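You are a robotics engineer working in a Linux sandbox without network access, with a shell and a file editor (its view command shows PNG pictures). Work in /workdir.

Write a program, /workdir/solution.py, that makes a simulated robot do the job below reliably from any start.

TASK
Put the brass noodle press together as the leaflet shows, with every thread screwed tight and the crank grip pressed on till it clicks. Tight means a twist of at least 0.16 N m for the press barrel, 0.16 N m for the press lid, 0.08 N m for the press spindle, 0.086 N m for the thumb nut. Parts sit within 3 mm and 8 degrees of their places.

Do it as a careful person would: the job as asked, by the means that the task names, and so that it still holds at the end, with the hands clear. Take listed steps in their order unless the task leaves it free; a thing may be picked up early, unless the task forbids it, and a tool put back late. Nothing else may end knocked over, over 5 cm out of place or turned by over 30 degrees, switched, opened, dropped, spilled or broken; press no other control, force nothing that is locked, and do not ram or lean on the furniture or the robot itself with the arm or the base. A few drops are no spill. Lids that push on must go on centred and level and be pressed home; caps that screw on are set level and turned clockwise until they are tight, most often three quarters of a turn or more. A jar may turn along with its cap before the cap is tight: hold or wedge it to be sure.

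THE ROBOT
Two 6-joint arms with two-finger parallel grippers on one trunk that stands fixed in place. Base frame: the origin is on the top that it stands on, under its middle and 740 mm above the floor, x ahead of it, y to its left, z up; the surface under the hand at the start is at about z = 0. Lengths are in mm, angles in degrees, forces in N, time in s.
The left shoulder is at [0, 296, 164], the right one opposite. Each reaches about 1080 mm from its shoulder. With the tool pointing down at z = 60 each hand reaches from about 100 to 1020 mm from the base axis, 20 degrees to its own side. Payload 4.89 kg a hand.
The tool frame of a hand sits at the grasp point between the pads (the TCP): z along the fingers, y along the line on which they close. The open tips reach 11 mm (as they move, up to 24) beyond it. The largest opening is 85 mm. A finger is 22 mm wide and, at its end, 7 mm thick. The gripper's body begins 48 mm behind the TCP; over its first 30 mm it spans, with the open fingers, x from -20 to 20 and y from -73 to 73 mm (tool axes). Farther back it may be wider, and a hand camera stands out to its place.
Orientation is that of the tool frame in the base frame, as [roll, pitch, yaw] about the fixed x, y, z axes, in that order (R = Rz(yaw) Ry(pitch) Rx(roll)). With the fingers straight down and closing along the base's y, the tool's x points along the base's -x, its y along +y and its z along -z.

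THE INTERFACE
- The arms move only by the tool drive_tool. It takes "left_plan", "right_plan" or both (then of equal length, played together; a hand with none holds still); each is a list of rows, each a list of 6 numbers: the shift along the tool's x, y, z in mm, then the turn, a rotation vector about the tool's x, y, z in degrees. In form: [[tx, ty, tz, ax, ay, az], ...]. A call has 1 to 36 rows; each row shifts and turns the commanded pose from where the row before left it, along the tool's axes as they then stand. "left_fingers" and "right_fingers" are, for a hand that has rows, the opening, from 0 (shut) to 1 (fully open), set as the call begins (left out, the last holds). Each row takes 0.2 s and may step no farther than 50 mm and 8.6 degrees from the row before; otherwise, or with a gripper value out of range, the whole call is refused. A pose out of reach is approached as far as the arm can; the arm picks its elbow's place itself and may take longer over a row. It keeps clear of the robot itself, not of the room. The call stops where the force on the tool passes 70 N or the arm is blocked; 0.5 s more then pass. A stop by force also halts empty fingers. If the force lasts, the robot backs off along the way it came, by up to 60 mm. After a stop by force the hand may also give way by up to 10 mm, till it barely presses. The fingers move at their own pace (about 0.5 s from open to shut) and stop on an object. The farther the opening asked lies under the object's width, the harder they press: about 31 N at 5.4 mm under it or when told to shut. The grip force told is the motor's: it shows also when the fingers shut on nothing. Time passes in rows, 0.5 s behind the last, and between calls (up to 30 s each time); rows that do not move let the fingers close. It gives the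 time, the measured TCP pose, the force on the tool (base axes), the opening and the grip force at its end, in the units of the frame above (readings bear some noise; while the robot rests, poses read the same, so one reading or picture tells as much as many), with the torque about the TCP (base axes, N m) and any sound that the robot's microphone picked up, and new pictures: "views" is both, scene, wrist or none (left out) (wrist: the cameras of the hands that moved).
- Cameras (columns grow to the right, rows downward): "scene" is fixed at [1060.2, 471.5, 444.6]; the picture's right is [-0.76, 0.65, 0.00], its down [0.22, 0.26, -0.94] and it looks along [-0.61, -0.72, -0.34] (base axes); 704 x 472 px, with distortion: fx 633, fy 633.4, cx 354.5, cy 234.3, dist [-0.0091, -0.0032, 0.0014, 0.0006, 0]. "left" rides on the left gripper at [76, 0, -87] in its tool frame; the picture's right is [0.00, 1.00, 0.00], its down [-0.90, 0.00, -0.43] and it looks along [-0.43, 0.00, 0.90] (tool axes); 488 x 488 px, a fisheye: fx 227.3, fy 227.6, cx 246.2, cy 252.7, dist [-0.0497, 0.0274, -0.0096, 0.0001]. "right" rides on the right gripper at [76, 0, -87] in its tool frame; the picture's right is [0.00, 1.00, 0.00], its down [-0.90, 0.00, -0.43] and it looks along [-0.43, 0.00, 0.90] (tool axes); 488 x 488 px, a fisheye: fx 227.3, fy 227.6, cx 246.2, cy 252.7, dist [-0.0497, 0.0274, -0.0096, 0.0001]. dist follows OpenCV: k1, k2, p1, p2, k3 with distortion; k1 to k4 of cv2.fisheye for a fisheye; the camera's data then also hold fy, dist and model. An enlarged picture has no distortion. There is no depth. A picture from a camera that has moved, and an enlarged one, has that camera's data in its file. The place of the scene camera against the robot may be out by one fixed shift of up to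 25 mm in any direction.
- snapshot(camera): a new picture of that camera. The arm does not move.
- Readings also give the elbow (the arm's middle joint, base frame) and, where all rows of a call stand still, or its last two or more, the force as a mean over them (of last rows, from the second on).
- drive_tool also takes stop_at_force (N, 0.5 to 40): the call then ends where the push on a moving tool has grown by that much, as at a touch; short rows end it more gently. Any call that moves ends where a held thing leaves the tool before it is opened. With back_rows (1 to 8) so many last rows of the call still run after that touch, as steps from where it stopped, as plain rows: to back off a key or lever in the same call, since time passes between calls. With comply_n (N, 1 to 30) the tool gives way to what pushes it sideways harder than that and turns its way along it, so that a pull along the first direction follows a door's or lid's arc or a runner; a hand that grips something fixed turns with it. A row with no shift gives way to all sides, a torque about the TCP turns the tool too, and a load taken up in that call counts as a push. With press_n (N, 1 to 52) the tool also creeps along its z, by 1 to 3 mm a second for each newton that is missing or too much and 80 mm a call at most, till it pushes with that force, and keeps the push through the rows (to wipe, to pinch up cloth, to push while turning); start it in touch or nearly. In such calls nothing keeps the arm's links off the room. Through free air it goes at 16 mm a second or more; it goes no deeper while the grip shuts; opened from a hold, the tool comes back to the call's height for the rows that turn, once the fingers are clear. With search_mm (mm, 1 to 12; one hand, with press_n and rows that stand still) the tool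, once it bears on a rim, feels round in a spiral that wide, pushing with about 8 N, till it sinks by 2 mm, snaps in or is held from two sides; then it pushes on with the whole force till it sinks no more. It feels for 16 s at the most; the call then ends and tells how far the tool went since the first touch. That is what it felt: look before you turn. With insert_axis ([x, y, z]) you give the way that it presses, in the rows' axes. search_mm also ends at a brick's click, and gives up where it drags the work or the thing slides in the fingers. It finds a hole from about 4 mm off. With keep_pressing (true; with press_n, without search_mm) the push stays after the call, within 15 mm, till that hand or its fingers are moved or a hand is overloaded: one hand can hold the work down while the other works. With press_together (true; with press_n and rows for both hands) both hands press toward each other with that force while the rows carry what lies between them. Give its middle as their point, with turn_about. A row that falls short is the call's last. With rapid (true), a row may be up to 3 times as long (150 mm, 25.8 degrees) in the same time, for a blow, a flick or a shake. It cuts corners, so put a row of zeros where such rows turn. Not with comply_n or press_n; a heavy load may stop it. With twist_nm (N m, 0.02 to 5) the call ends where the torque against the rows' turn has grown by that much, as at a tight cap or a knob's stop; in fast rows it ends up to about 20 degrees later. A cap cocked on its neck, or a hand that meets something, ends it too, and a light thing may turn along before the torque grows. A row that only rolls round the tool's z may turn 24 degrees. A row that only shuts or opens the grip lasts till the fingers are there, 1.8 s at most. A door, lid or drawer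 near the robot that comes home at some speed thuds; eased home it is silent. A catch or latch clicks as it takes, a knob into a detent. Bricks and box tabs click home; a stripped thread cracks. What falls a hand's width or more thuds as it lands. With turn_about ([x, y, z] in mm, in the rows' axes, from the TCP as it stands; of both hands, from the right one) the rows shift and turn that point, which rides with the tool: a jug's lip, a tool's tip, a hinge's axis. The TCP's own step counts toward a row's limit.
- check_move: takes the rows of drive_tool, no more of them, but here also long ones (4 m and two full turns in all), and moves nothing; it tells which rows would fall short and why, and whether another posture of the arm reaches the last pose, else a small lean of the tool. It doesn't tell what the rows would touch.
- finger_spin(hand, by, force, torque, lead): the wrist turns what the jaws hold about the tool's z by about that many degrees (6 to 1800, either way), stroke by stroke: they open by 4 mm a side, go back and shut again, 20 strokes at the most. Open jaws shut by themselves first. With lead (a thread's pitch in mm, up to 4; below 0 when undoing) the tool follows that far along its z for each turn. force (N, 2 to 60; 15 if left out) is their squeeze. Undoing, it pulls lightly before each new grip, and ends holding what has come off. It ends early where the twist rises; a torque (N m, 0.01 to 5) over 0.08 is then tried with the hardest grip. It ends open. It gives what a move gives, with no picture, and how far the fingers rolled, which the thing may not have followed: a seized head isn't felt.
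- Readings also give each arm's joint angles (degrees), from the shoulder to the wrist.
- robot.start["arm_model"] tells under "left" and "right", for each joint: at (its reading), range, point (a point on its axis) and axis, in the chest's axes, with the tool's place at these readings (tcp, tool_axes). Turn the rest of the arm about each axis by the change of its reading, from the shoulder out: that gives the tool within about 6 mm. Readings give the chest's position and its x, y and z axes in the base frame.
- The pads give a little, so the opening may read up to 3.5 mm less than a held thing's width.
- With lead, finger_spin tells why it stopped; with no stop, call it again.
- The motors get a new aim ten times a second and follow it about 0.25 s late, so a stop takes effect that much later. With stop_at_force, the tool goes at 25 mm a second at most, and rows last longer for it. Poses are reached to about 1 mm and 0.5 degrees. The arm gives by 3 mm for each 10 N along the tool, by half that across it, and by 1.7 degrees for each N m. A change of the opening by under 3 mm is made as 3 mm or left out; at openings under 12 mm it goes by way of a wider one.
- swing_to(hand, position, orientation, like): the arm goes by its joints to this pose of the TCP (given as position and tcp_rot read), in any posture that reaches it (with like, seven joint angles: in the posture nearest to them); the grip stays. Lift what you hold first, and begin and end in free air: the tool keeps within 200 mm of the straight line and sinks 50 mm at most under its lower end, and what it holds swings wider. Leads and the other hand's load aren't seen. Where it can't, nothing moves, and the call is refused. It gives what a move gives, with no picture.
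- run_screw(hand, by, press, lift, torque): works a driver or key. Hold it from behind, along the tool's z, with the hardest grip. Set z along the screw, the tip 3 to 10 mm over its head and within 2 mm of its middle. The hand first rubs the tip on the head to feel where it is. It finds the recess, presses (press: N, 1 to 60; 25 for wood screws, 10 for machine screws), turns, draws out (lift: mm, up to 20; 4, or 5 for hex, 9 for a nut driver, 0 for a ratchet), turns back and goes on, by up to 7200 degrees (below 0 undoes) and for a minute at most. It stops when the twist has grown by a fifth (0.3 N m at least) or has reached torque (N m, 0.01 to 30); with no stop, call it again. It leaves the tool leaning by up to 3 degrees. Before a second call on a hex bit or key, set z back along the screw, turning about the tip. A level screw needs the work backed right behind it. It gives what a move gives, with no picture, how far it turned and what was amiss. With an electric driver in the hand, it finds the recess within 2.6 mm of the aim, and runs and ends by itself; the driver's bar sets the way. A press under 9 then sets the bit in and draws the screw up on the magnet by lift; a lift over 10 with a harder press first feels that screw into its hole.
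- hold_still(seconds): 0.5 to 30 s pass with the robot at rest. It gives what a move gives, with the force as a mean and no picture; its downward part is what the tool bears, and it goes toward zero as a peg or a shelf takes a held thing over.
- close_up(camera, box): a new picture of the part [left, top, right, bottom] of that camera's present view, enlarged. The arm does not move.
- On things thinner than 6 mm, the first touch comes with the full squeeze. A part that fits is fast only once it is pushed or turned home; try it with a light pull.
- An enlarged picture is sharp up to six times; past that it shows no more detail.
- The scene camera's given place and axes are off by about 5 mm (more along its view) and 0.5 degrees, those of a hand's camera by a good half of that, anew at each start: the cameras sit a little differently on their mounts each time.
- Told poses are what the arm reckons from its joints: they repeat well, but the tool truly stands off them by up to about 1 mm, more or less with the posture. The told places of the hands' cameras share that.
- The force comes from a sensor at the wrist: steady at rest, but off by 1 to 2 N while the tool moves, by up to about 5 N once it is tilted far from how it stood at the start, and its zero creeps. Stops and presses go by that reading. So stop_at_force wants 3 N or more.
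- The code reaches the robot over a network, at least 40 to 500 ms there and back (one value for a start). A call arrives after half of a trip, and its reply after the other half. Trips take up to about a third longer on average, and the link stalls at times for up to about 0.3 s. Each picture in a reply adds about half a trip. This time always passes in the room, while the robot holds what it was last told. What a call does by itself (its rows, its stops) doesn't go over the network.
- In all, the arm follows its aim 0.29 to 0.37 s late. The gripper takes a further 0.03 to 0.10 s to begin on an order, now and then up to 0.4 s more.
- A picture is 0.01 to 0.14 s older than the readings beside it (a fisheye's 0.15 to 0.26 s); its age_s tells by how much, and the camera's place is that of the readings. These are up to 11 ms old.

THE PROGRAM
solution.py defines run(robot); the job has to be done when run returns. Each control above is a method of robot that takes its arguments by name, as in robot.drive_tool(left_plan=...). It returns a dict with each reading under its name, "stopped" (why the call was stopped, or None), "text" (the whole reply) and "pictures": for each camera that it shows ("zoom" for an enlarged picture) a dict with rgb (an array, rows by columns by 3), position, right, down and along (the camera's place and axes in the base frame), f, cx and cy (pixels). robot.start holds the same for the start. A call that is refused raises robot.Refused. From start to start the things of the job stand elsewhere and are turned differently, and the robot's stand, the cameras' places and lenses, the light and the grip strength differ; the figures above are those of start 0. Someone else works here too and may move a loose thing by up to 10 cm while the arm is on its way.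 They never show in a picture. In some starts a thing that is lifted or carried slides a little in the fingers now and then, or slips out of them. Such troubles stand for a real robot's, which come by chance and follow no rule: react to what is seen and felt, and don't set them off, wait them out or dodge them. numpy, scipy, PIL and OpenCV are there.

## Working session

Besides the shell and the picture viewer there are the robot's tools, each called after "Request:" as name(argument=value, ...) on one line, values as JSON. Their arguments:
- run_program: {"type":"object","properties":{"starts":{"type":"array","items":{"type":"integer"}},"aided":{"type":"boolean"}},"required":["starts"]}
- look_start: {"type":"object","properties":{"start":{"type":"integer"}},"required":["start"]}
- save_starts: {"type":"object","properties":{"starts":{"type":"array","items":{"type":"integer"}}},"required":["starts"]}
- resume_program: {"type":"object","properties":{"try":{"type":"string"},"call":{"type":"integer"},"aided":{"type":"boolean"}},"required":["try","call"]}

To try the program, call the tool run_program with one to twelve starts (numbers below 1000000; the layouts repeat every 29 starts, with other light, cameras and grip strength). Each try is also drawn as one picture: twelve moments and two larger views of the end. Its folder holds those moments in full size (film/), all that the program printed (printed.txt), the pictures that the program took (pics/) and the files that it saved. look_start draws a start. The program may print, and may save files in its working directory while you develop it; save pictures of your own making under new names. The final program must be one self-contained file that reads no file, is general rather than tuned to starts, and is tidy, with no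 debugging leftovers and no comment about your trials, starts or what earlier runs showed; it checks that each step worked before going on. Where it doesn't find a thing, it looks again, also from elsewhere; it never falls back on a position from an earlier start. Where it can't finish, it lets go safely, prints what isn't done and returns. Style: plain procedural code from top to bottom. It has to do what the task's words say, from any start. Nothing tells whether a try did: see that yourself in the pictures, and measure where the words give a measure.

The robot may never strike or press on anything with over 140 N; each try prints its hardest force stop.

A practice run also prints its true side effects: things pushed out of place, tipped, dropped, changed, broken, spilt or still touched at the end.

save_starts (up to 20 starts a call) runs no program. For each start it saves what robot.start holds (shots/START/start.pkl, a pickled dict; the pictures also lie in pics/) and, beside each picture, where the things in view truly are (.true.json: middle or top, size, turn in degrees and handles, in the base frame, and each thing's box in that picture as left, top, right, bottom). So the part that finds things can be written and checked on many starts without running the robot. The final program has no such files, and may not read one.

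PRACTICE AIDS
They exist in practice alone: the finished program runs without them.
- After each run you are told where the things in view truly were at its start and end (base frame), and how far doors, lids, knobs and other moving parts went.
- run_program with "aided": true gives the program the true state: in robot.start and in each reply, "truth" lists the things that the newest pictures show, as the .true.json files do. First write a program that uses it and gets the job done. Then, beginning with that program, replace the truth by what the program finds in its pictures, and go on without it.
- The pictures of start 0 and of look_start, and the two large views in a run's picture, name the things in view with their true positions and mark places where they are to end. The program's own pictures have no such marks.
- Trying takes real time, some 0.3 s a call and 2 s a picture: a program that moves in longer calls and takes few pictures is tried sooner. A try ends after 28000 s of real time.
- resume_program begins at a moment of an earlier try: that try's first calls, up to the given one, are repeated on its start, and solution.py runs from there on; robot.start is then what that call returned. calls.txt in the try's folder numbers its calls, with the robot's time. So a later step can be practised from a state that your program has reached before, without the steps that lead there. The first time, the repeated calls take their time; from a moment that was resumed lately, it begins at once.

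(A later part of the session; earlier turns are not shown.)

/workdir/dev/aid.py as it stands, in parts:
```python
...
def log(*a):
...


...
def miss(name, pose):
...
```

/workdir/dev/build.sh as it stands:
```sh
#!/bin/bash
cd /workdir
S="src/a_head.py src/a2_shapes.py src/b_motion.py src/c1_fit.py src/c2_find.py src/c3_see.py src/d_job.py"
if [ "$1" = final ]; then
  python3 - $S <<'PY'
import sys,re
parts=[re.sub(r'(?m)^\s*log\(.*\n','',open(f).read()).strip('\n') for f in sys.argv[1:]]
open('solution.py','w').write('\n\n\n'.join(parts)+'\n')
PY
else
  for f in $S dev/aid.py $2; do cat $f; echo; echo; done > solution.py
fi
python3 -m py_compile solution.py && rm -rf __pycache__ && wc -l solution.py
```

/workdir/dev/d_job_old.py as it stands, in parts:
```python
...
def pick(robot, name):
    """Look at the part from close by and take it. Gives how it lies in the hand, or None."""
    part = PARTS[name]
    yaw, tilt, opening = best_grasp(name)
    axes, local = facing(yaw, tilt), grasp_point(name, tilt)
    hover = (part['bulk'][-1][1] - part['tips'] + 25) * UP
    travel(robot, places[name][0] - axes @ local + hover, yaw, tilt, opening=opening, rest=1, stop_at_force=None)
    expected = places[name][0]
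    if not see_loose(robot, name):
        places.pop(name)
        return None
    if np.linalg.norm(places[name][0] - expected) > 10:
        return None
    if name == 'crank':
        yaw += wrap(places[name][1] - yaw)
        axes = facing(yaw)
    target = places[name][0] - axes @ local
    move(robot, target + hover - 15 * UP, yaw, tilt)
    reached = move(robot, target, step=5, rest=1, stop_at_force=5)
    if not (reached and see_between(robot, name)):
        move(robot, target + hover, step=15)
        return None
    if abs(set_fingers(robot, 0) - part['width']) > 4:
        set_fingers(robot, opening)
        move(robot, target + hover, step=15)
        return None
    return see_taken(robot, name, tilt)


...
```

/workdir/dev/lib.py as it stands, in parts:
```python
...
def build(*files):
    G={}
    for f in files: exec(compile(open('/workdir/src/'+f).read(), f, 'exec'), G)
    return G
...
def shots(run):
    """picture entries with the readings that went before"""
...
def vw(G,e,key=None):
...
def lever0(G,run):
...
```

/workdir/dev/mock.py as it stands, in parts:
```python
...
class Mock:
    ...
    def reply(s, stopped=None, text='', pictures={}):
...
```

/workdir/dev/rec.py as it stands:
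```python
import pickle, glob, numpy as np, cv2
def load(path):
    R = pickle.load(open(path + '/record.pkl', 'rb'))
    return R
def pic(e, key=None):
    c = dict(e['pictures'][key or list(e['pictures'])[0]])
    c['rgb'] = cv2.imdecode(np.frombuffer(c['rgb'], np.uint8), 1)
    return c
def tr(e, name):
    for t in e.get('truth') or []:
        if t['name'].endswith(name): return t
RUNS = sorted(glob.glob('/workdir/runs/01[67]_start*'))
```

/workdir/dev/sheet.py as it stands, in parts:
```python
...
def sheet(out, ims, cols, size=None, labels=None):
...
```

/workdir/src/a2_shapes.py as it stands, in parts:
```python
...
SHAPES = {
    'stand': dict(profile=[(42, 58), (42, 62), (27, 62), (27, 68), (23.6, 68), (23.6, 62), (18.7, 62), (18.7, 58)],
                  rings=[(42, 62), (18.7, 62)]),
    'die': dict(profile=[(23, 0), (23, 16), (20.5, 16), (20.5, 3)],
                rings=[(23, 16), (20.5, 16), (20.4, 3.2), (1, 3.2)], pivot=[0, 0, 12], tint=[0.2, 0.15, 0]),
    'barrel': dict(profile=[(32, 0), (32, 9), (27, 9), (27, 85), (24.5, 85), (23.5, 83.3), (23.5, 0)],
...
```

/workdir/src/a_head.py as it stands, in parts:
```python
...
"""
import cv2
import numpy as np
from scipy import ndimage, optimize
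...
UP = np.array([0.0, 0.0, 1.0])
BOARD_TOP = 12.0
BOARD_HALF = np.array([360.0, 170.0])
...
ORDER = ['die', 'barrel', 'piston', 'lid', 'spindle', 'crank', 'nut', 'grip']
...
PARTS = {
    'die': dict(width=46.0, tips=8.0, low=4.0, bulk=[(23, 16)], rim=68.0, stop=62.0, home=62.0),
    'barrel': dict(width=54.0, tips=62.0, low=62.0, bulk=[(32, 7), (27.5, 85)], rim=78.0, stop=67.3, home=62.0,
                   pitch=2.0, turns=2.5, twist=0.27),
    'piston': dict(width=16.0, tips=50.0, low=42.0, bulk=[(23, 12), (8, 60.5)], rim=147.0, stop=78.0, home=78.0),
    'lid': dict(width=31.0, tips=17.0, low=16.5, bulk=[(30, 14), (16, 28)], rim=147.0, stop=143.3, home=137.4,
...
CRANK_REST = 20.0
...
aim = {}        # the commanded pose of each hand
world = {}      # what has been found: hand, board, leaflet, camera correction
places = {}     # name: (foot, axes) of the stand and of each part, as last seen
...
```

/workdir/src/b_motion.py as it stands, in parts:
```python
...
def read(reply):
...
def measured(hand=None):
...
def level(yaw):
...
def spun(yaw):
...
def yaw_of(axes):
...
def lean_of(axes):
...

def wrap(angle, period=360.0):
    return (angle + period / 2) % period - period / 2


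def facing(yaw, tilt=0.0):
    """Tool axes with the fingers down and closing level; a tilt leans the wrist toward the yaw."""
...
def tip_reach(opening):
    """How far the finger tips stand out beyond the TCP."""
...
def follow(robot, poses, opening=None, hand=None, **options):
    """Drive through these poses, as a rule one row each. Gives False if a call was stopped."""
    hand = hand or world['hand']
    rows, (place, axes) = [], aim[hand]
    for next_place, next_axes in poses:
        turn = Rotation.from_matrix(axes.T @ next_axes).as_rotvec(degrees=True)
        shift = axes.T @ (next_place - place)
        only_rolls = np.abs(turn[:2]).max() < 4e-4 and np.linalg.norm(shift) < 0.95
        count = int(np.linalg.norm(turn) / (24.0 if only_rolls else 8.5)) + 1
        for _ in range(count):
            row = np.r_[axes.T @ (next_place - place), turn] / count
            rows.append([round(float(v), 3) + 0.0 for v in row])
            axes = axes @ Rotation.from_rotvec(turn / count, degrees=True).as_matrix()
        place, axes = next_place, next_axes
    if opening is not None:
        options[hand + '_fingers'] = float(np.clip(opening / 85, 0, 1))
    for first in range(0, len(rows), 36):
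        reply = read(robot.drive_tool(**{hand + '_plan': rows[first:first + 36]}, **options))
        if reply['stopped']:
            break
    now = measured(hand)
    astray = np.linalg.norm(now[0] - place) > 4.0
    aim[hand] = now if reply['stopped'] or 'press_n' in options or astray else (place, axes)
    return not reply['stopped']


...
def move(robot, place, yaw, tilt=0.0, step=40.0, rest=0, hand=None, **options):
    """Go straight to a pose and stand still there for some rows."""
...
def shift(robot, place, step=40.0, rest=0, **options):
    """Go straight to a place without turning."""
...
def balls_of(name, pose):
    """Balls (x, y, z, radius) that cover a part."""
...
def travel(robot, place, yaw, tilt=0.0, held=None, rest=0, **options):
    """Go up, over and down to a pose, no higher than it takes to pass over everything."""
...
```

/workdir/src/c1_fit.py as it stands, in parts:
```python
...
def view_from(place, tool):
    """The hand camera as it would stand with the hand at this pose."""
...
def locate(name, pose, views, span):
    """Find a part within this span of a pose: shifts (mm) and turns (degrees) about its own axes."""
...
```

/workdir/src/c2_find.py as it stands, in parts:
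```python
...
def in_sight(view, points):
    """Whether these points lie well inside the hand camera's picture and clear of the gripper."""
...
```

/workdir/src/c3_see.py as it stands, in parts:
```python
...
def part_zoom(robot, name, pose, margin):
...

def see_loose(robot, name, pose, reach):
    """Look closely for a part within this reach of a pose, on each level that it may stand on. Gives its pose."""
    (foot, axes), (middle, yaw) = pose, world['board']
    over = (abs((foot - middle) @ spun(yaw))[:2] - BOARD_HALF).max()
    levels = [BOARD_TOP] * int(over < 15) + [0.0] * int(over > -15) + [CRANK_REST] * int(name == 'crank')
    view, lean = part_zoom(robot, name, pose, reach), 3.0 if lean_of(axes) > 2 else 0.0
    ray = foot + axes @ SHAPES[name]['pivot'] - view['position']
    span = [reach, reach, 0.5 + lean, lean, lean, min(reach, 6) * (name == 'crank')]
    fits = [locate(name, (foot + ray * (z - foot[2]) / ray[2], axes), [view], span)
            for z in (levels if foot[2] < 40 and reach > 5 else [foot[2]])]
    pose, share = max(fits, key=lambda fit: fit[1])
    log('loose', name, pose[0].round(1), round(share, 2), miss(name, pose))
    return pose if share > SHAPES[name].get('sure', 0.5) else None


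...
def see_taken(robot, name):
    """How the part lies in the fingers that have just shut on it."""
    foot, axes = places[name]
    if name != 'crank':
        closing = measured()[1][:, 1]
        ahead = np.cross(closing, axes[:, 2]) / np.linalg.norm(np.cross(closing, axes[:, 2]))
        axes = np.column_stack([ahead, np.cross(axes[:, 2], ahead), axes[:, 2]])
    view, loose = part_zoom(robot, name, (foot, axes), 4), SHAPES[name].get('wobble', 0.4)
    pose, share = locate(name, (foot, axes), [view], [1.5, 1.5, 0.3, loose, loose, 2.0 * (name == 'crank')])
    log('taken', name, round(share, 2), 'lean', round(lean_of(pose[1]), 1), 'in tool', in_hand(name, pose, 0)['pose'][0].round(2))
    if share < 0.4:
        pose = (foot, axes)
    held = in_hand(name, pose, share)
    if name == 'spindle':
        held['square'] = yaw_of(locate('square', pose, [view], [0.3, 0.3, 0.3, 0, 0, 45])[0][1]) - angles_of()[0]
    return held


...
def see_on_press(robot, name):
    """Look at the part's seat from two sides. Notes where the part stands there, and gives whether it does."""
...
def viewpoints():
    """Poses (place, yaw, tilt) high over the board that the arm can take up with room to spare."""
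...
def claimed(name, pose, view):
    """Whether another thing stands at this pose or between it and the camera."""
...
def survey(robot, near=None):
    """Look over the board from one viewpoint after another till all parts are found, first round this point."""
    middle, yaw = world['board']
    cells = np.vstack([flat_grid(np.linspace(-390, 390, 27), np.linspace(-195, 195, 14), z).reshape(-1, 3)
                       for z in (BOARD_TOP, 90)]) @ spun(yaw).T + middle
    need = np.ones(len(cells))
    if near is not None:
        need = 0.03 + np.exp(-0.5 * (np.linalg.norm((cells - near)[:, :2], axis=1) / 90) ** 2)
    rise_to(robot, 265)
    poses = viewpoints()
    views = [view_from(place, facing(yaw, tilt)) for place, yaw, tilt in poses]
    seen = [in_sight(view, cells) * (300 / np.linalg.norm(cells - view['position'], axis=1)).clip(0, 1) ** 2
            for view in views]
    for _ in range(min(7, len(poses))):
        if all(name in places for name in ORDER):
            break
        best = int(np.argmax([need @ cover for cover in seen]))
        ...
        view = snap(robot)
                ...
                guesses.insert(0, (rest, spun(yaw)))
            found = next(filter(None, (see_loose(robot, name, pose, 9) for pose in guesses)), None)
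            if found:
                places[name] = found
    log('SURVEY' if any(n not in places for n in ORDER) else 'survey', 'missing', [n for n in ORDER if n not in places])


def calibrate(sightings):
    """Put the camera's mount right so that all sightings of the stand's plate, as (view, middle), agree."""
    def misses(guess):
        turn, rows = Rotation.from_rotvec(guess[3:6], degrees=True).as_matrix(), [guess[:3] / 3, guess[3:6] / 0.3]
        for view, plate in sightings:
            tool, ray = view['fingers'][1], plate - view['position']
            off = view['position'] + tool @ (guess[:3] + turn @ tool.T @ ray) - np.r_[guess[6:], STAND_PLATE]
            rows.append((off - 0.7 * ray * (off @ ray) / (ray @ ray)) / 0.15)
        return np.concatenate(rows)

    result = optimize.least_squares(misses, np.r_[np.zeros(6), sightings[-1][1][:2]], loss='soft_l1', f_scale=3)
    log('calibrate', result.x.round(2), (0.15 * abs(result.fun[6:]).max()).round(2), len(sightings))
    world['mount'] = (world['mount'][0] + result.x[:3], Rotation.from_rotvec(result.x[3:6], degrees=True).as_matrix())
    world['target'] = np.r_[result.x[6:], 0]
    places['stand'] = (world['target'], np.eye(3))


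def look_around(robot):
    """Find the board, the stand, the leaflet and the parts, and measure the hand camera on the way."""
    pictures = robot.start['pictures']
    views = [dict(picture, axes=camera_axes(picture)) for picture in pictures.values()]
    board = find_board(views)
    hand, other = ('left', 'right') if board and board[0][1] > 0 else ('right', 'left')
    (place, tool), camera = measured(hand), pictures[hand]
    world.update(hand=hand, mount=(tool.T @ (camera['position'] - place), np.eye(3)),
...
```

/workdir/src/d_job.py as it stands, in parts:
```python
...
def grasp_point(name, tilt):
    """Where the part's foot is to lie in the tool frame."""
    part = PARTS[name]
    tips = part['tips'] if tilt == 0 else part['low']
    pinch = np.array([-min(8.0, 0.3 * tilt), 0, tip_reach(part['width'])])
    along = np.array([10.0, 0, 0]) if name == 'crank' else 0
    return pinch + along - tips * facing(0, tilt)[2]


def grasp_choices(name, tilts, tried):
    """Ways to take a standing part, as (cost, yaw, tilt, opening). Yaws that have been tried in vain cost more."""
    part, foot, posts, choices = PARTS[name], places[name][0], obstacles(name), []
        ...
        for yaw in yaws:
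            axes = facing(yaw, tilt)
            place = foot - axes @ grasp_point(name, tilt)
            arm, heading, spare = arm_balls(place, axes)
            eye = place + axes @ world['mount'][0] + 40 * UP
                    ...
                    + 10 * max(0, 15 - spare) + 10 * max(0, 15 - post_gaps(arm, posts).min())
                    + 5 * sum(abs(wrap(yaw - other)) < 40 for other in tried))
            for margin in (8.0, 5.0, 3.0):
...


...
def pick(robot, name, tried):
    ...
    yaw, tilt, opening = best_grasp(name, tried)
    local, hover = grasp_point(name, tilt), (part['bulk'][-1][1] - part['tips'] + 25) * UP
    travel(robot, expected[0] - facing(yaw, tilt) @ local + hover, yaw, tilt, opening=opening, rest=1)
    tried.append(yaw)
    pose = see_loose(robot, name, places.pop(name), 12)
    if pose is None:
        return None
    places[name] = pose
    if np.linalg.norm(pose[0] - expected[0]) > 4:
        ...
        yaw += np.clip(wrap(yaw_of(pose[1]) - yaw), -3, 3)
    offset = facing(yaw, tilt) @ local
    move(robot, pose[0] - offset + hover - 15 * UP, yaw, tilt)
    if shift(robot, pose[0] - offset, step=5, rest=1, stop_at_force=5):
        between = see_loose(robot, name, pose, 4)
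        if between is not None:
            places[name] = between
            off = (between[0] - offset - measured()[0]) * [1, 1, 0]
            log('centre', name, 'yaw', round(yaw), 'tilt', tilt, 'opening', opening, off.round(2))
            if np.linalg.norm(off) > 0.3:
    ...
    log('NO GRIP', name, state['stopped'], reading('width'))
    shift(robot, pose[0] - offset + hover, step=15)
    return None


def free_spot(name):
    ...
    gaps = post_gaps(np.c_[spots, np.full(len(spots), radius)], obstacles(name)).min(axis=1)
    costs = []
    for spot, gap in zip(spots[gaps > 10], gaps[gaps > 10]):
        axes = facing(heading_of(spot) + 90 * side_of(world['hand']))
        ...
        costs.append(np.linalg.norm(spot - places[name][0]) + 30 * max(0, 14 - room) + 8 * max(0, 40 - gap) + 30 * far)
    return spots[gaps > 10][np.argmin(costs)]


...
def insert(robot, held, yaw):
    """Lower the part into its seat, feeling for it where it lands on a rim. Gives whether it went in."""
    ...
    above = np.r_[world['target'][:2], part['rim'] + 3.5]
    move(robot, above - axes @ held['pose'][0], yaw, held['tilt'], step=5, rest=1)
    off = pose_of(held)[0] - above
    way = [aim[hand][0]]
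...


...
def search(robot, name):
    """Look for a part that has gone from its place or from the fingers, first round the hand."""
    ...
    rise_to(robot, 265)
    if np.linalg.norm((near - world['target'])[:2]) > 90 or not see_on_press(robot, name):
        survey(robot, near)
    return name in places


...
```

```bash
cd /workdir; cat > dev/ep.py <<'EOF'
import sys; sys.path.insert(0,'/workdir/dev')
from lib import *
run,t0,t1=sys.argv[1],float(sys.argv[2]),float(sys.argv[3]); name=sys.argv[4]
R=load('/workdir/runs/'+run); st={'t':0}; ims=[];labs=[]
for i,e in enumerate(R):
    st.update({k:v for k,v in e.items() if k.startswith('right_') or k=='t'})
    if t0<=st['t']<=t1:
        t=tr(e,name)
        print(i,st['t'],e['method'][:5],e['tag'][:12],st['right_position'],st['right_width'],st['right_gripper_force'],st['right_wrist_force'],(e.get('stopped') or '')[30:60],'thud' in e['text'], t and (t['centre'],t['yaw'],t['tilt']))
        if e['pictures']: ims.append(pic(e)['rgb']); labs.append('%d %s'%(i,e['tag']))
if ims: sheet('/workdir/tmp/ep.png',ims[:12],4,300,labs[:12])
EOF
python3 dev/ep.py 019_start30 356 384 crank
```

```text
217 356.6 drive survey [632.7, -33.5, 264.6] 84.7 0.1 [-0.1, 0.7, 0.1]  False ([634.0, -6.0, 34.0], 87.0, 9)
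218 356.6 snaps survey [632.7, -33.5, 264.6] 84.7 0.1 [-0.1, 0.7, 0.1]  False ([634.0, -6.0, 34.0], 87.0, 9)
219 356.6 close see_loose cr [632.7, -33.5, 264.6] 84.7 0.1 [-0.1, 0.7, 0.1]  False ([634.0, -6.0, 34.0], 87.0, 9)
220 356.6 close see_loose cr [632.7, -33.5, 264.6] 84.7 0.1 [-0.1, 0.7, 0.1]  False ([634.0, -6.0, 34.0], 87.0, 9)
221 356.6 close see_loose cr [632.7, -33.5, 264.6] 84.7 0.1 [-0.1, 0.7, 0.1]  False ([634.0, -6.0, 34.0], 87.0, 9)
222 364.5 drive  [632.0, -25.1, 77.6] 33.6 0.1 [0.4, 0.5, 0.0]  False ([634.0, -6.0, 34.0], 87.0, 9)
223 364.5 close see_loose cr [632.0, -25.1, 77.6] 33.6 0.1 [0.4, 0.5, 0.0]  False ([634.0, -6.0, 34.0], 87.0, 9)
224 366.5 drive  [632.4, -29.5, 62.6] 33.6 0.1 [0.0, 0.9, -0.1]  False ([634.0, -6.0, 34.0], 87.0, 9)
225 368.3 drive  [633.2, -28.6, 45.8] 33.6 0.0 [0.7, 0.9, -0.1]  False ([634.0, -6.0, 34.0], 87.0, 9)
226 368.3 close see_loose cr [633.2, -28.6, 45.8] 33.6 0.0 [0.7, 0.9, -0.1]  False ([634.0, -6.0, 34.0], 87.0, 9)
227 369.6 drive  [632.5, -30.7, 45.7] 33.6 0.0 [0.5, 0.6, 0.1]  False ([634.0, -6.0, 34.0], 87.0, 9)
228 370.8 drive  [632.6, -30.8, 45.9] 17.8 32.5 [1.2, 0.5, 0.5]  False ([634.0, -6.0, 34.0], 87.0, 9)
229 370.8 close see_taken cr [632.6, -30.8, 45.9] 17.8 32.5 [1.2, 0.5, 0.5]  False ([634.0, -6.0, 34.0], 87.0, 9)
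230 374.5 drive  [564.9, -151.0, 238.0] 17.8 32.9 [0.2, 1.2, -1.1]  False ([566.0, -126.0, 226.0], 86.0, 9)
231 374.5 close see_held cra [564.9, -151.0, 238.0] 17.8 32.9 [0.2, 1.2, -1.1]  False ([566.0, -126.0, 226.0], 86.0, 9)
232 376.2 drive  [565.0, -151.2, 231.7] 17.8 32.9 [0.2, 1.4, 4.2]  False ([567.0, -126.0, 219.0], 86.0, 6)
233 377.6 drive  [565.4, -150.6, 232.4] 0.0 26.7 [0.1, 2.9, 1.3]  the force on the tool changed False ([583.0, -132.0, 191.0], 74.0, 49)
234 378.6 drive search crank [564.8, -151.5, 263.9] 0.0 26.8 [0.0, 0.8, -0.5]  False ([612.0, -43.0, 28.0], -136.0, 63)
235 380.0 drive see_on_press [564.2, -160.8, 243.9] 85.0 0.0 [0.7, 0.5, -0.4]  False ([599.0, -31.0, 28.0], -141.0, 0)
236 380.0 close see_on_press [564.2, -160.8, 243.9] 85.0 0.0 [0.7, 0.5, -0.4]  False ([599.0, -31.0, 28.0], -141.0, 0)
237 382.8 drive see_on_press [564.3, -160.9, 243.8] 85.0 0.1 [0.6, 0.6, 0.1]  False ([599.0, -31.0, 28.0], -141.0, 0)
238 382.8 close see_on_press [564.3, -160.9, 243.8] 85.0 0.1 [0.6, 0.6, 0.1]  False ([599.0, -31.0, 28.0], -141.0, 0)
```

View /workdir/tmp/ep.png

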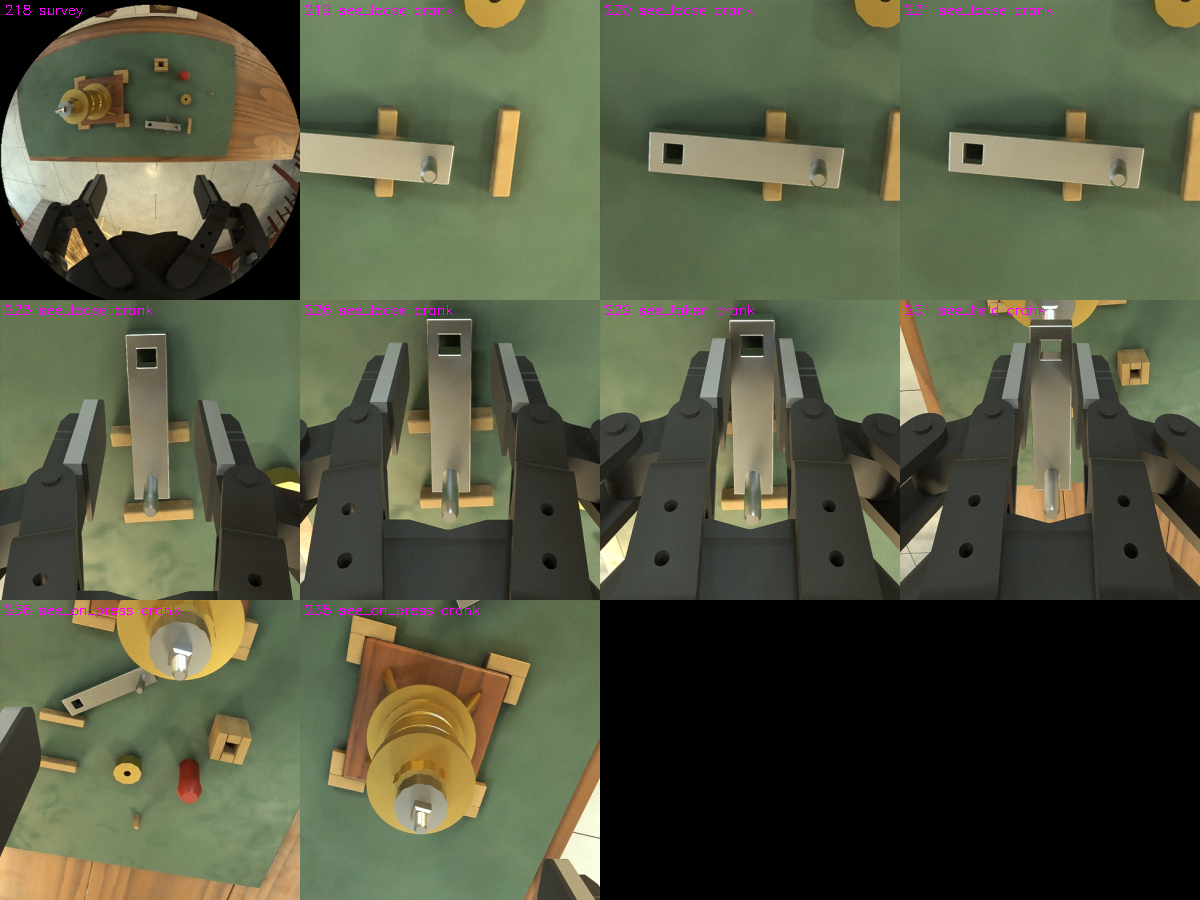

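```bash
cd /workdir; ls runs | cut -c1-3 | sort | uniq -c | tr '\n' ' '; echo; grep -H "LOST\|SLID" runs/01[3-9]_*/log.txt 2>/dev/null | cut -c6-110; for r in runs/019_*; do grep -H "MOVED\|NO GRIP\|COCKED\|NOT FAST\|NOT IN\|SURVEY" $r/log.txt | cut -c6-100; done; echo; grep -h "centre" runs/019_*/log.txt | sed 's/.*\[//; s/\]//' | awk '{d=sqrt($1*$1+$2*$2); if(d>2)n++; s+=d; if(d>m)m=d} END{print NR, s/NR, m, n}'; grep -h "SLID\|held" runs/019_*/log.txt | grep -v stopped | awk '{n=$3; s=$(NF-1); if(!(n in lo)||s<lo[n])lo[n]=s} END{for(n in lo)print n, lo[n]}' | tr '\n' ' '; echo;  grep -h "on press" runs/019_*/log.txt | awk '{n=$4; s=$NF; if(s>0.3 && (!(n in lo)||s<lo[n]))lo[n]=s} END{for(n in lo)print n, lo[n]}' | tr '\n' ' '
```

```text
      1 002       1 004       1 005       1 006       1 007       1 008       1 009       1 010       1 011       1 012       4 013       5 014      12 015       2 016      10 017       2 018      12 019 
016_start3/log.txt:539 SLID grip [-0.2  0.  -0.3] 2
016_start8/log.txt:63 SLID barrel [-1.7 -0.9 -0.3] 0
016_start8/log.txt:158 SLID lid [-2.2 -0.4  0.1] 0
016_start8/log.txt:226 SLID spindle [-1.6 -1.5  0.1] 1
016_start8/log.txt:462 SLID grip [-0.  -1.2 -0.1] 2
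017_start12/log.txt:223 SLID spindle [-0.9  0.6 -0.2] 3
017_start12/log.txt:330 SLID crank [-0.3 -0.1  2.4] 4
017_start12/log.txt:453 SLID grip [-0.4 -1.2  0.1] 3
017_start18/log.txt:98 LOST barrel stopped in row 5 (right hand): the held thing left the tool; the comma
017_start18/log.txt:184 SLID piston [ 0.7 -0.8  2.8] 1
017_start18/log.txt:320 SLID spindle [ 0.6 -0.5 -0.2] 4
017_start18/log.txt:442 SLID crank [ 0.2 -0.2  3.1] 4
017_start18/log.txt:478 SLID nut [ 0.4 -0.4  0.4] 3
017_start19/log.txt:217 SLID spindle [ 0.7 -0.6  0.1] 4
017_start19/log.txt:465 SLID grip [ 0.5 -0.5  0.2] 4
017_start5/log.txt:34 LOST die stopped in row 3 (right hand): the held thing left the tool; the commanded
017_start5/log.txt:250 SLID spindle [-0.1  0.   0.1] 4
018_start12/log.txt:174 LOST lid [689. -92. 167.] foot [689. -92. 126.] stopped in row 5 (right hand): th
018_start12/log.txt:191 SLID lid [ 0.2  0.2 -6.2] lean 0.2 0.78 2
018_start12/log.txt:396 LOST nut [361.  64. 214.] foot [361.  64. 182.] stopped in row 7 (right hand): th
018_start12/log.txt:411 SLID nut [ 0.2 -0.  -3.5] lean 0.2 0.58 2
019_start30/log.txt:353 LOST crank [636.   9. 173.] foot [635.  -0. 146.] stopped in row 5 (right hand): 
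019_start30/log.txt:378 LOST crank [ 565. -151.  232.] foot [ 565. -160.  206.] stopped in row 4 (right h
019_start30/log.txt:408 LOST crank [617. -18. 212.] foot [624. -11. 185.] stopped in row 7 (right hand): 
019_start31/log.txt:171 LOST lid [ 452. -112.  173.] foot [ 453. -111.  132.] stopped in row 5 (right han
019_start31/log.txt:391 LOST nut [554. -79. 242.] foot [554. -79. 211.] stopped in row 10 (right hand): t
019_start34/log.txt:255 SLID spindle [-0.1  0.2 -0.4] lean 0.4 0.5 1
019_start38/log.txt:73 LOST barrel [ 687. -103.  169.] foot [ 687. -103.   87.] stopped in row 5 (right h
019_start30/log.txt:378 NOT IN crank [ 0.3  0.6 26.7]

113 1.07159 3.53968 15
spindle 0.5 barrel 0.73 nut 0.64 lid 0.7 die 0.92 piston 0.71 crank 0.74 grip 0.75 
spindle 0.6 barrel 0.62 nut 0.68 lid 0.67 die 0.78 piston 0.88 crank 0.63 grip 0.74 
```

```bash
cd /workdir; python3 - <<'EOF'
def sub(p, pairs):
    p='/workdir/src/'+p; s=open(p).read()
    for a,b in pairs:
        assert s.count(a)==1, (p,a,s.count(a))
        s=s.replace(a,b)
    open(p,'w').write(s)
sub('b_motion.py', [('''def wrap(angle''','''def lean_toward(axes, yaw):
    return np.degrees(np.arctan2(axes[:, 2] @ level(yaw), axes[2, 2]))


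def wrap(angle''')])
sub('c3_see.py', [
('''def see_loose(robot, name, pose, reach):
    """Look closely for a part within this reach of a pose, on each level that it may stand on. Gives its pose."""
    (foot, axes), (middle, yaw) = pose, world['board']
    over = (abs((foot - middle) @ spun(yaw))[:2] - BOARD_HALF).max()
    levels = [BOARD_TOP] * int(over < 15) + [0.0] * int(over > -15) + [CRANK_REST] * int(name == 'crank')
    view, lean = part_zoom(robot, name, pose, reach), 3.0 if lean_of(axes) > 2 else 0.0
    ray = foot + axes @ SHAPES[name]['pivot'] - view['position']
    span = [reach, reach, 0.5 + lean, lean, lean, min(reach, 6) * (name == 'crank')]
    fits = [locate(name, (foot + ray * (z - foot[2]) / ray[2], axes), [view], span)
            for z in (levels if foot[2] < 40 and reach > 5 else [foot[2]])]
    pose, share = max(fits, key=lambda fit: fit[1])
    log('loose', name, pose[0].round(1), round(share, 2), miss(name, pose))
    return pose if share > SHAPES[name].get('sure', 0.5) else None
''','''def clear_enough(name, share):
    return share > SHAPES[name].get('sure', 0.5)


def levels_of(name, foot):
    """The heights at which a part may stand there."""
    middle, yaw = world['board']
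    over = (abs((foot - middle) @ spun(yaw))[:2] - BOARD_HALF).max()
    return [BOARD_TOP] * int(over < 15) + [0.0] * int(over > -15) + [CRANK_REST] * int(name == 'crank')


def see_loose(robot, name, pose, reach, levels=None):
    """Look closely for a part within this reach of a pose, at its height or at these levels.
    Gives its pose and the share of its outline that shows."""
    foot, axes = pose
    view, lean = part_zoom(robot, name, pose, reach), 1.0 if lean_of(axes) > 2 else 0.0
    ray = foot + axes @ SHAPES[name]['pivot'] - view['position']
    span = [reach, reach, 0.5, lean, lean, min(reach, 6) * (name == 'crank')]
    fits = [locate(name, (foot + ray * (z - foot[2]) / ray[2], axes), [view], span) for z in levels or [foot[2]]]
    pose, share = max(fits, key=lambda fit: fit[1])
    log('loose', name, pose[0].round(1), round(share, 2), miss(name, pose))
    return pose, share
'''),
('''    view, loose = part_zoom(robot, name, (foot, axes), 4), SHAPES[name].get('wobble', 0.4)
    pose, share = locate(name, (foot, axes), [view], [1.5, 1.5, 0.3, loose, loose, 2.0 * (name == 'crank')])
''','''    view = part_zoom(robot, name, (foot, axes), 4)
    loose, sunk = (6.0, 1.0) if lean_of(axes) > 2 else (SHAPES[name].get('wobble', 0.4), 0.3)
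    pose, share = locate(name, (foot, axes), [view], [1.5, 1.5, sunk, loose, loose, 2.0 * (name == 'crank')])
'''),
('''    """Look over the board from one viewpoint after another till all parts are found, first round this point."""
''','''    """Look over the board from one viewpoint after another till all parts are found, first round this point.
    Gives the best guess for each part that was looked for, as (pose, share)."""
'''),
('''    poses = viewpoints()
    views''','''    poses, guessed = viewpoints(), {}
    views'''),
('''            found = next(filter(None, (see_loose(robot, name, pose, 9) for pose in guesses)), None)
            if found:
                places[name] = found
''','''            for guess in guesses:
                pose, share = see_loose(robot, name, guess, 9, levels_of(name, guess[0]))
                if share > guessed.get(name, (None, 0.3))[1]:
                    guessed[name] = (pose, share)
                if clear_enough(name, share):
                    places[name] = pose
                    break
'''),
('''[n for n in ORDER if n not in places])

''','''[n for n in ORDER if n not in places])
    return guessed


def see_fallen(robot, name, pose):
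    """Measure a part from two viewpoints, as it may have come to lean on something. Notes its pose if it shows."""
    balls, usable = balls_of(name, pose)[:, :3], []
    for place, yaw, tilt in viewpoints():
        view = view_from(place, facing(yaw, tilt))
        if in_sight(view, balls).all() and not claimed(name, pose, view):
            ray = view['position'] - pose[0]
            usable.append((ray / np.linalg.norm(ray) ** 3, (place, yaw, tilt)))
    if len(usable) < 2:
        return
    views = []
    for _, viewpoint in max(combinations(usable, 2), key=lambda pair: np.linalg.norm(np.cross(pair[0][0], pair[1][0]))):
        travel(robot, *viewpoint, opening=85, rest=1)
        views.append(part_zoom(robot, name, pose, 12))
    upright = (pose[0], spun(yaw_of(pose[1])))
    straight_up = locate(name, upright, views, [8, 8, 14, 0, 0, 6 * (name == 'crank')])
    leaning = locate(name, upright, views, [8, 8, 14, 6, 15, 6] if name == 'crank' else [8, 8, 14, 15, 15, 0])
    found, share = leaning if leaning[1] > straight_up[1] + 0.05 and lean_of(leaning[0][1]) > 2.5 else straight_up
    log('FALLEN', name, found[0].round(1), 'lean', round(lean_of(found[1]), 1), round(straight_up[1], 2), round(leaning[1], 2), miss(name, found))
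    if clear_enough(name, share):
        places[name] = found

'''),
])
sub('a_head.py', [('''import cv2
''','''from itertools import combinations

import cv2
''')])
sub('d_job.py', [
('''    """Where the part's foot is to lie in the tool frame."""
    part = PARTS[name]
    tips = part['tips'] if tilt == 0 else part['low']
    pinch = np.array([-min(8.0, 0.3 * tilt), 0, tip_reach(part['width'])])
    along = np.array([10.0, 0, 0]) if name == 'crank' else 0
    return pinch + along - tips * facing(0, tilt)[2]
''','''    """Where the part's foot is to lie in the tool frame, with the hand so tilted against the part."""
    part = PARTS[name]
    pinch = np.array([-np.clip(0.3 * tilt, -8, 8), 0, tip_reach(part['width'])])
    on_part = [10.0 * (name == 'crank'), 0, part['tips'] if abs(tilt) < 10 else part['low']]
    return pinch - on_part @ facing(0, tilt)


def grasp_place(name, pose, yaw, tilt):
    """Where the TCP is to stand to take a part at this pose."""
    return pose[0] - facing(yaw, tilt) @ grasp_point(name, tilt - lean_toward(pose[1], yaw))
'''),
('''    """Ways to take a standing part, as''','''    """Ways to take the part, as'''),
('''            axes = facing(yaw, tilt)
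            place = foot - axes @ grasp_point(name, tilt)
            arm''','''            place, axes = grasp_place(name, places[name], yaw, tilt), facing(yaw, tilt)
            arm'''),
('''                    + 5 * sum(abs(wrap(yaw - other)) < 40 for other in tried))''',
 '''                    + abs(lean_toward(places[name][1], yaw + 90)) + 5 * sum(abs(wrap(yaw - t)) < 40 for t in tried))'''),
('''    local, hover = grasp_point(name, tilt), (part['bulk'][-1][1] - part['tips'] + 25) * UP
    travel(robot, expected[0] - facing(yaw, tilt) @ local + hover, yaw, tilt, opening=opening, rest=1)
    tried.append(yaw)
    pose = see_loose(robot, name, places.pop(name), 12)
    if pose is None:
        return None
''','''    hover = (part['bulk'][-1][1] - part['tips'] + 25) * UP
    travel(robot, grasp_place(name, expected, yaw, tilt) + hover, yaw, tilt, opening=opening, rest=1)
    tried.append(yaw)
    pose, share = see_loose(robot, name, places.pop(name), 12)
    if not clear_enough(name, share):
        return None
'''),
('''    offset = facing(yaw, tilt) @ local
    move(robot, pose[0] - offset + hover - 15 * UP, yaw, tilt)
    if shift(robot, pose[0] - offset, step=5, rest=1, stop_at_force=5):
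        between = see_loose(robot, name, pose, 4)
        if between is not None:
            places[name] = between
            off = (between[0] - offset - measured()[0]) * [1, 1, 0]
''','''    target = grasp_place(name, pose, yaw, tilt)
    move(robot, target + hover - 15 * UP, yaw, tilt)
    if shift(robot, target, step=5, rest=1, stop_at_force=5):
        pose, share = see_loose(robot, name, pose, 4)
        if clear_enough(name, share):
            places[name] = pose
            off = (grasp_place(name, pose, yaw, tilt) - measured()[0]) * [1, 1, 0]
'''),
('''    shift(robot, pose[0] - offset + hover, step=15)''','''    shift(robot, target + hover, step=15)'''),
('''    costs = []
    for spot, gap in zip(spots[gaps > 10], gaps[gaps > 10]):''','''    free, costs = gaps >= min(10, gaps.max()), []
    for spot, gap in zip(spots[free], gaps[free]):'''),
('''    return spots[gaps > 10][np.argmin(costs)]''','''    return spots[free][np.argmin(costs)]'''),
('''    move(robot, above - axes @ held['pose'][0], yaw, held['tilt'], step=5, rest=1)
    off''','''    if not move(robot, above - axes @ held['pose'][0], yaw, held['tilt'], step=3, rest=1, stop_at_force=4):
        return False
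    off'''),
('''    if np.linalg.norm((near - world['target'])[:2]) > 90 or not see_on_press(robot, name):
        survey(robot, near)
    return name in places
''','''    if np.linalg.norm((near - world['target'])[:2]) < 90 and see_on_press(robot, name):
        return True
    guessed = survey(robot, near)
    if name in guessed:
        see_fallen(robot, name, guessed[name][0])
    return name in places
'''),
])
EOF
dev/build.sh; python3 dev/names.py
cat > dev/t_fall.py <<'EOF'
import sys,time; sys.path.insert(0,'/workdir/dev')
from lib import *
G=build('a_head.py','a2_shapes.py','b_motion.py','c1_fit.py','c2_find.py','c3_see.py','d_job.py'); G['log']=lambda *a:None
run='/workdir/runs/019_start30'
import re
txt=open(run+'/log.txt').read(); c=np.array(re.search(r'calibrate \[([^\]]*)\]',txt).group(1).split(),float)
e0,_=lever0(G,run); G['world']['mount']=(e0+c[:3],G['Rotation'].from_rotvec(c[3:6],degrees=True).as_matrix())
S={e['i']:e for e in shots(run)}
views=[vw(G,S[i]) for i in (221,223)]
pose=(np.array([631.1,-35.2,19.4]),G['spun'](86))
for span in ([8,8,14,0,0,6],[8,8,14,6,15,6]):
    t=time.time(); f,s=G['locate']('crank',pose,views,span); print(f[0].round(1),G['lean_of'](f[1]).round(1),G['yaw_of'](f[1]).round(1),round(s,2),round(time.time()-t,1))
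print(G['grasp_place']('crank',f,87,0), G['grasp_point']('crank',0), G['grasp_point']('piston',25))
for i in (223,226):
    f2,s=G['locate']('crank',f,[vw(G,S[i])],[4,4,.5,1,1,4]); print(f2[0].round(1),G['lean_of'](f2[1]).round(1),round(s,2))
f2,s=G['locate']('crank',f,[vw(G,S[229])],[1.5,1.5,1,6,6,2]); print(f2[0].round(1),G['lean_of'](f2[1]).round(1),round(s,2))
EOF
python3 dev/t_fall.py
```

```text
1445 solution.py
[632.6 -35.7  13.2] 0.0 85.7 0.43 0.8
[632.5 -34.2  12.6] 9.0 86.5 0.77 28.3
[632.86416998 -27.46226241  40.58290863] [ 1.00000000e+01 -6.12323400e-16  2.64866667e+01] [-25.24996699   0.          62.10492706]
[632.4 -33.4  12.6] 9.5 0.76
[632.8 -34.4  12.8] 9.1 0.93
[632.5 -33.7  11.9] 10.8 0.92
```

```bash
cd /workdir; cat > dev/sub.py <<'EOF'
def sub(p, pairs):
    p='/workdir/src/'+p; s=open(p).read()
    for a,b in pairs:
        assert s.count(a)==1, (p,a,s.count(a))
        s=s.replace(a,b)
    open(p,'w').write(s)
EOF
python3 - <<'EOF'
import sys; sys.path.insert(0,'/workdir/dev')
from sub import sub
sub('c3_see.py', [
('''def levels_of(name, foot):
    """The heights at which a part may stand there."""
    middle, yaw = world['board']
    over = (abs((foot - middle) @ spun(yaw))[:2] - BOARD_HALF).max()
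    return [BOARD_TOP] * int(over < 15) + [0.0] * int(over > -15) + [CRANK_REST] * int(name == 'crank')


def see_loose(robot, name, pose, reach, levels=None):
    """Look closely for a part within this reach of a pose, at its height or at these levels.
    Gives its pose and the share of its outline that shows."""
    foot, axes = pose
''','''def see_loose(robot, name, pose, reach, any_level=False):
    """Look closely for a part within this reach of a pose, at its height or on any level that it may stand on.
    Gives its pose and the share of its outline that shows."""
    (foot, axes), (middle, yaw) = pose, world['board']
    over = (abs((foot - middle) @ spun(yaw))[:2] - BOARD_HALF).max()
    levels = [BOARD_TOP] * int(over < 15) + [0.0] * int(over > -15) + [CRANK_REST] * int(name == 'crank')
    levels = [z for z in levels if any_level or abs(z - foot[2]) < 2.5] or [foot[2]]
'''),
('''for z in levels or [foot[2]]]''','''for z in levels]'''),
('''guess, 9, levels_of(name, guess[0]))''','''guess, 9, any_level=True)'''),
])
sub('b_motion.py', [
('''    astray = np.linalg.norm(now[0] - place) > 4.0
    aim[hand] = now if reply['stopped'] or 'press_n' in options or astray else (place, axes)
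''','''    if reply['stopped'] or 'press_n' in options or np.linalg.norm(now[0] - place) > 4.0:
        aim[hand] = now
    else:
        aim[hand] = (now[0] if len(rows) > 1 and not any(rows[-1]) else place, axes)
''')])
EOF
dev/build.sh; python3 dev/names.py; grep -h "creep" -B1 runs/019_start3[0-3]/log.txt | grep -v "^--" | awk '/stroke/{printf "\n%s %s %s | ", $3,$4,$5} /creep/{printf "%s ", $4}' | head -20; echo; grep -h "pressed\|heard" runs/019_*/log.txt | cut -c1-90 | sed 's/^[0-9]* *//' | cut -c1-50 | sort | uniq -c | sort -rn | grep -v pressed | head
```

```text
1443 solution.py

barrel 882 False | 0.15 0.17 0.21 0.22 0.25 
lid 1061 False | 0.16 0.18 0.2 0.22 0.26 
spindle 2143 False | 0.09 0.06 0.11 0.12 0.13 0.14 0.12 0.15 0.25 
nut 2200 False | 0.08 0.1 0.1 0.12 0.14 0.17 
barrel 882 False | 0.15 0.18 0.2 0.23 0.25 0.28 
lid 1058 False | 0.16 0.17 0.19 0.22 0.26 0.28 
spindle 2146 False | 0.12 0.13 0.14 0.15 0.15 0.15 0.16 0.28 
nut 2203 False | 0.14 0.14 0.18 
barrel 877 False | 0.13 0.11 0.16 0.18 0.21 0.23 0.26 0.27 
lid 1059 False | 0.16 0.17 0.21 0.23 0.26 0.25 0.27 0.27 0.29 
spindle 2147 False | 0.13 0.12 0.14 0.15 0.17 0.15 0.28 
nut 2201 False | 0.13 0.13 0.13 0.16 
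     12 . {'press_n': 27} heard: snap
      1 . {} heard: thud / stopped in row 10: the held thi
```

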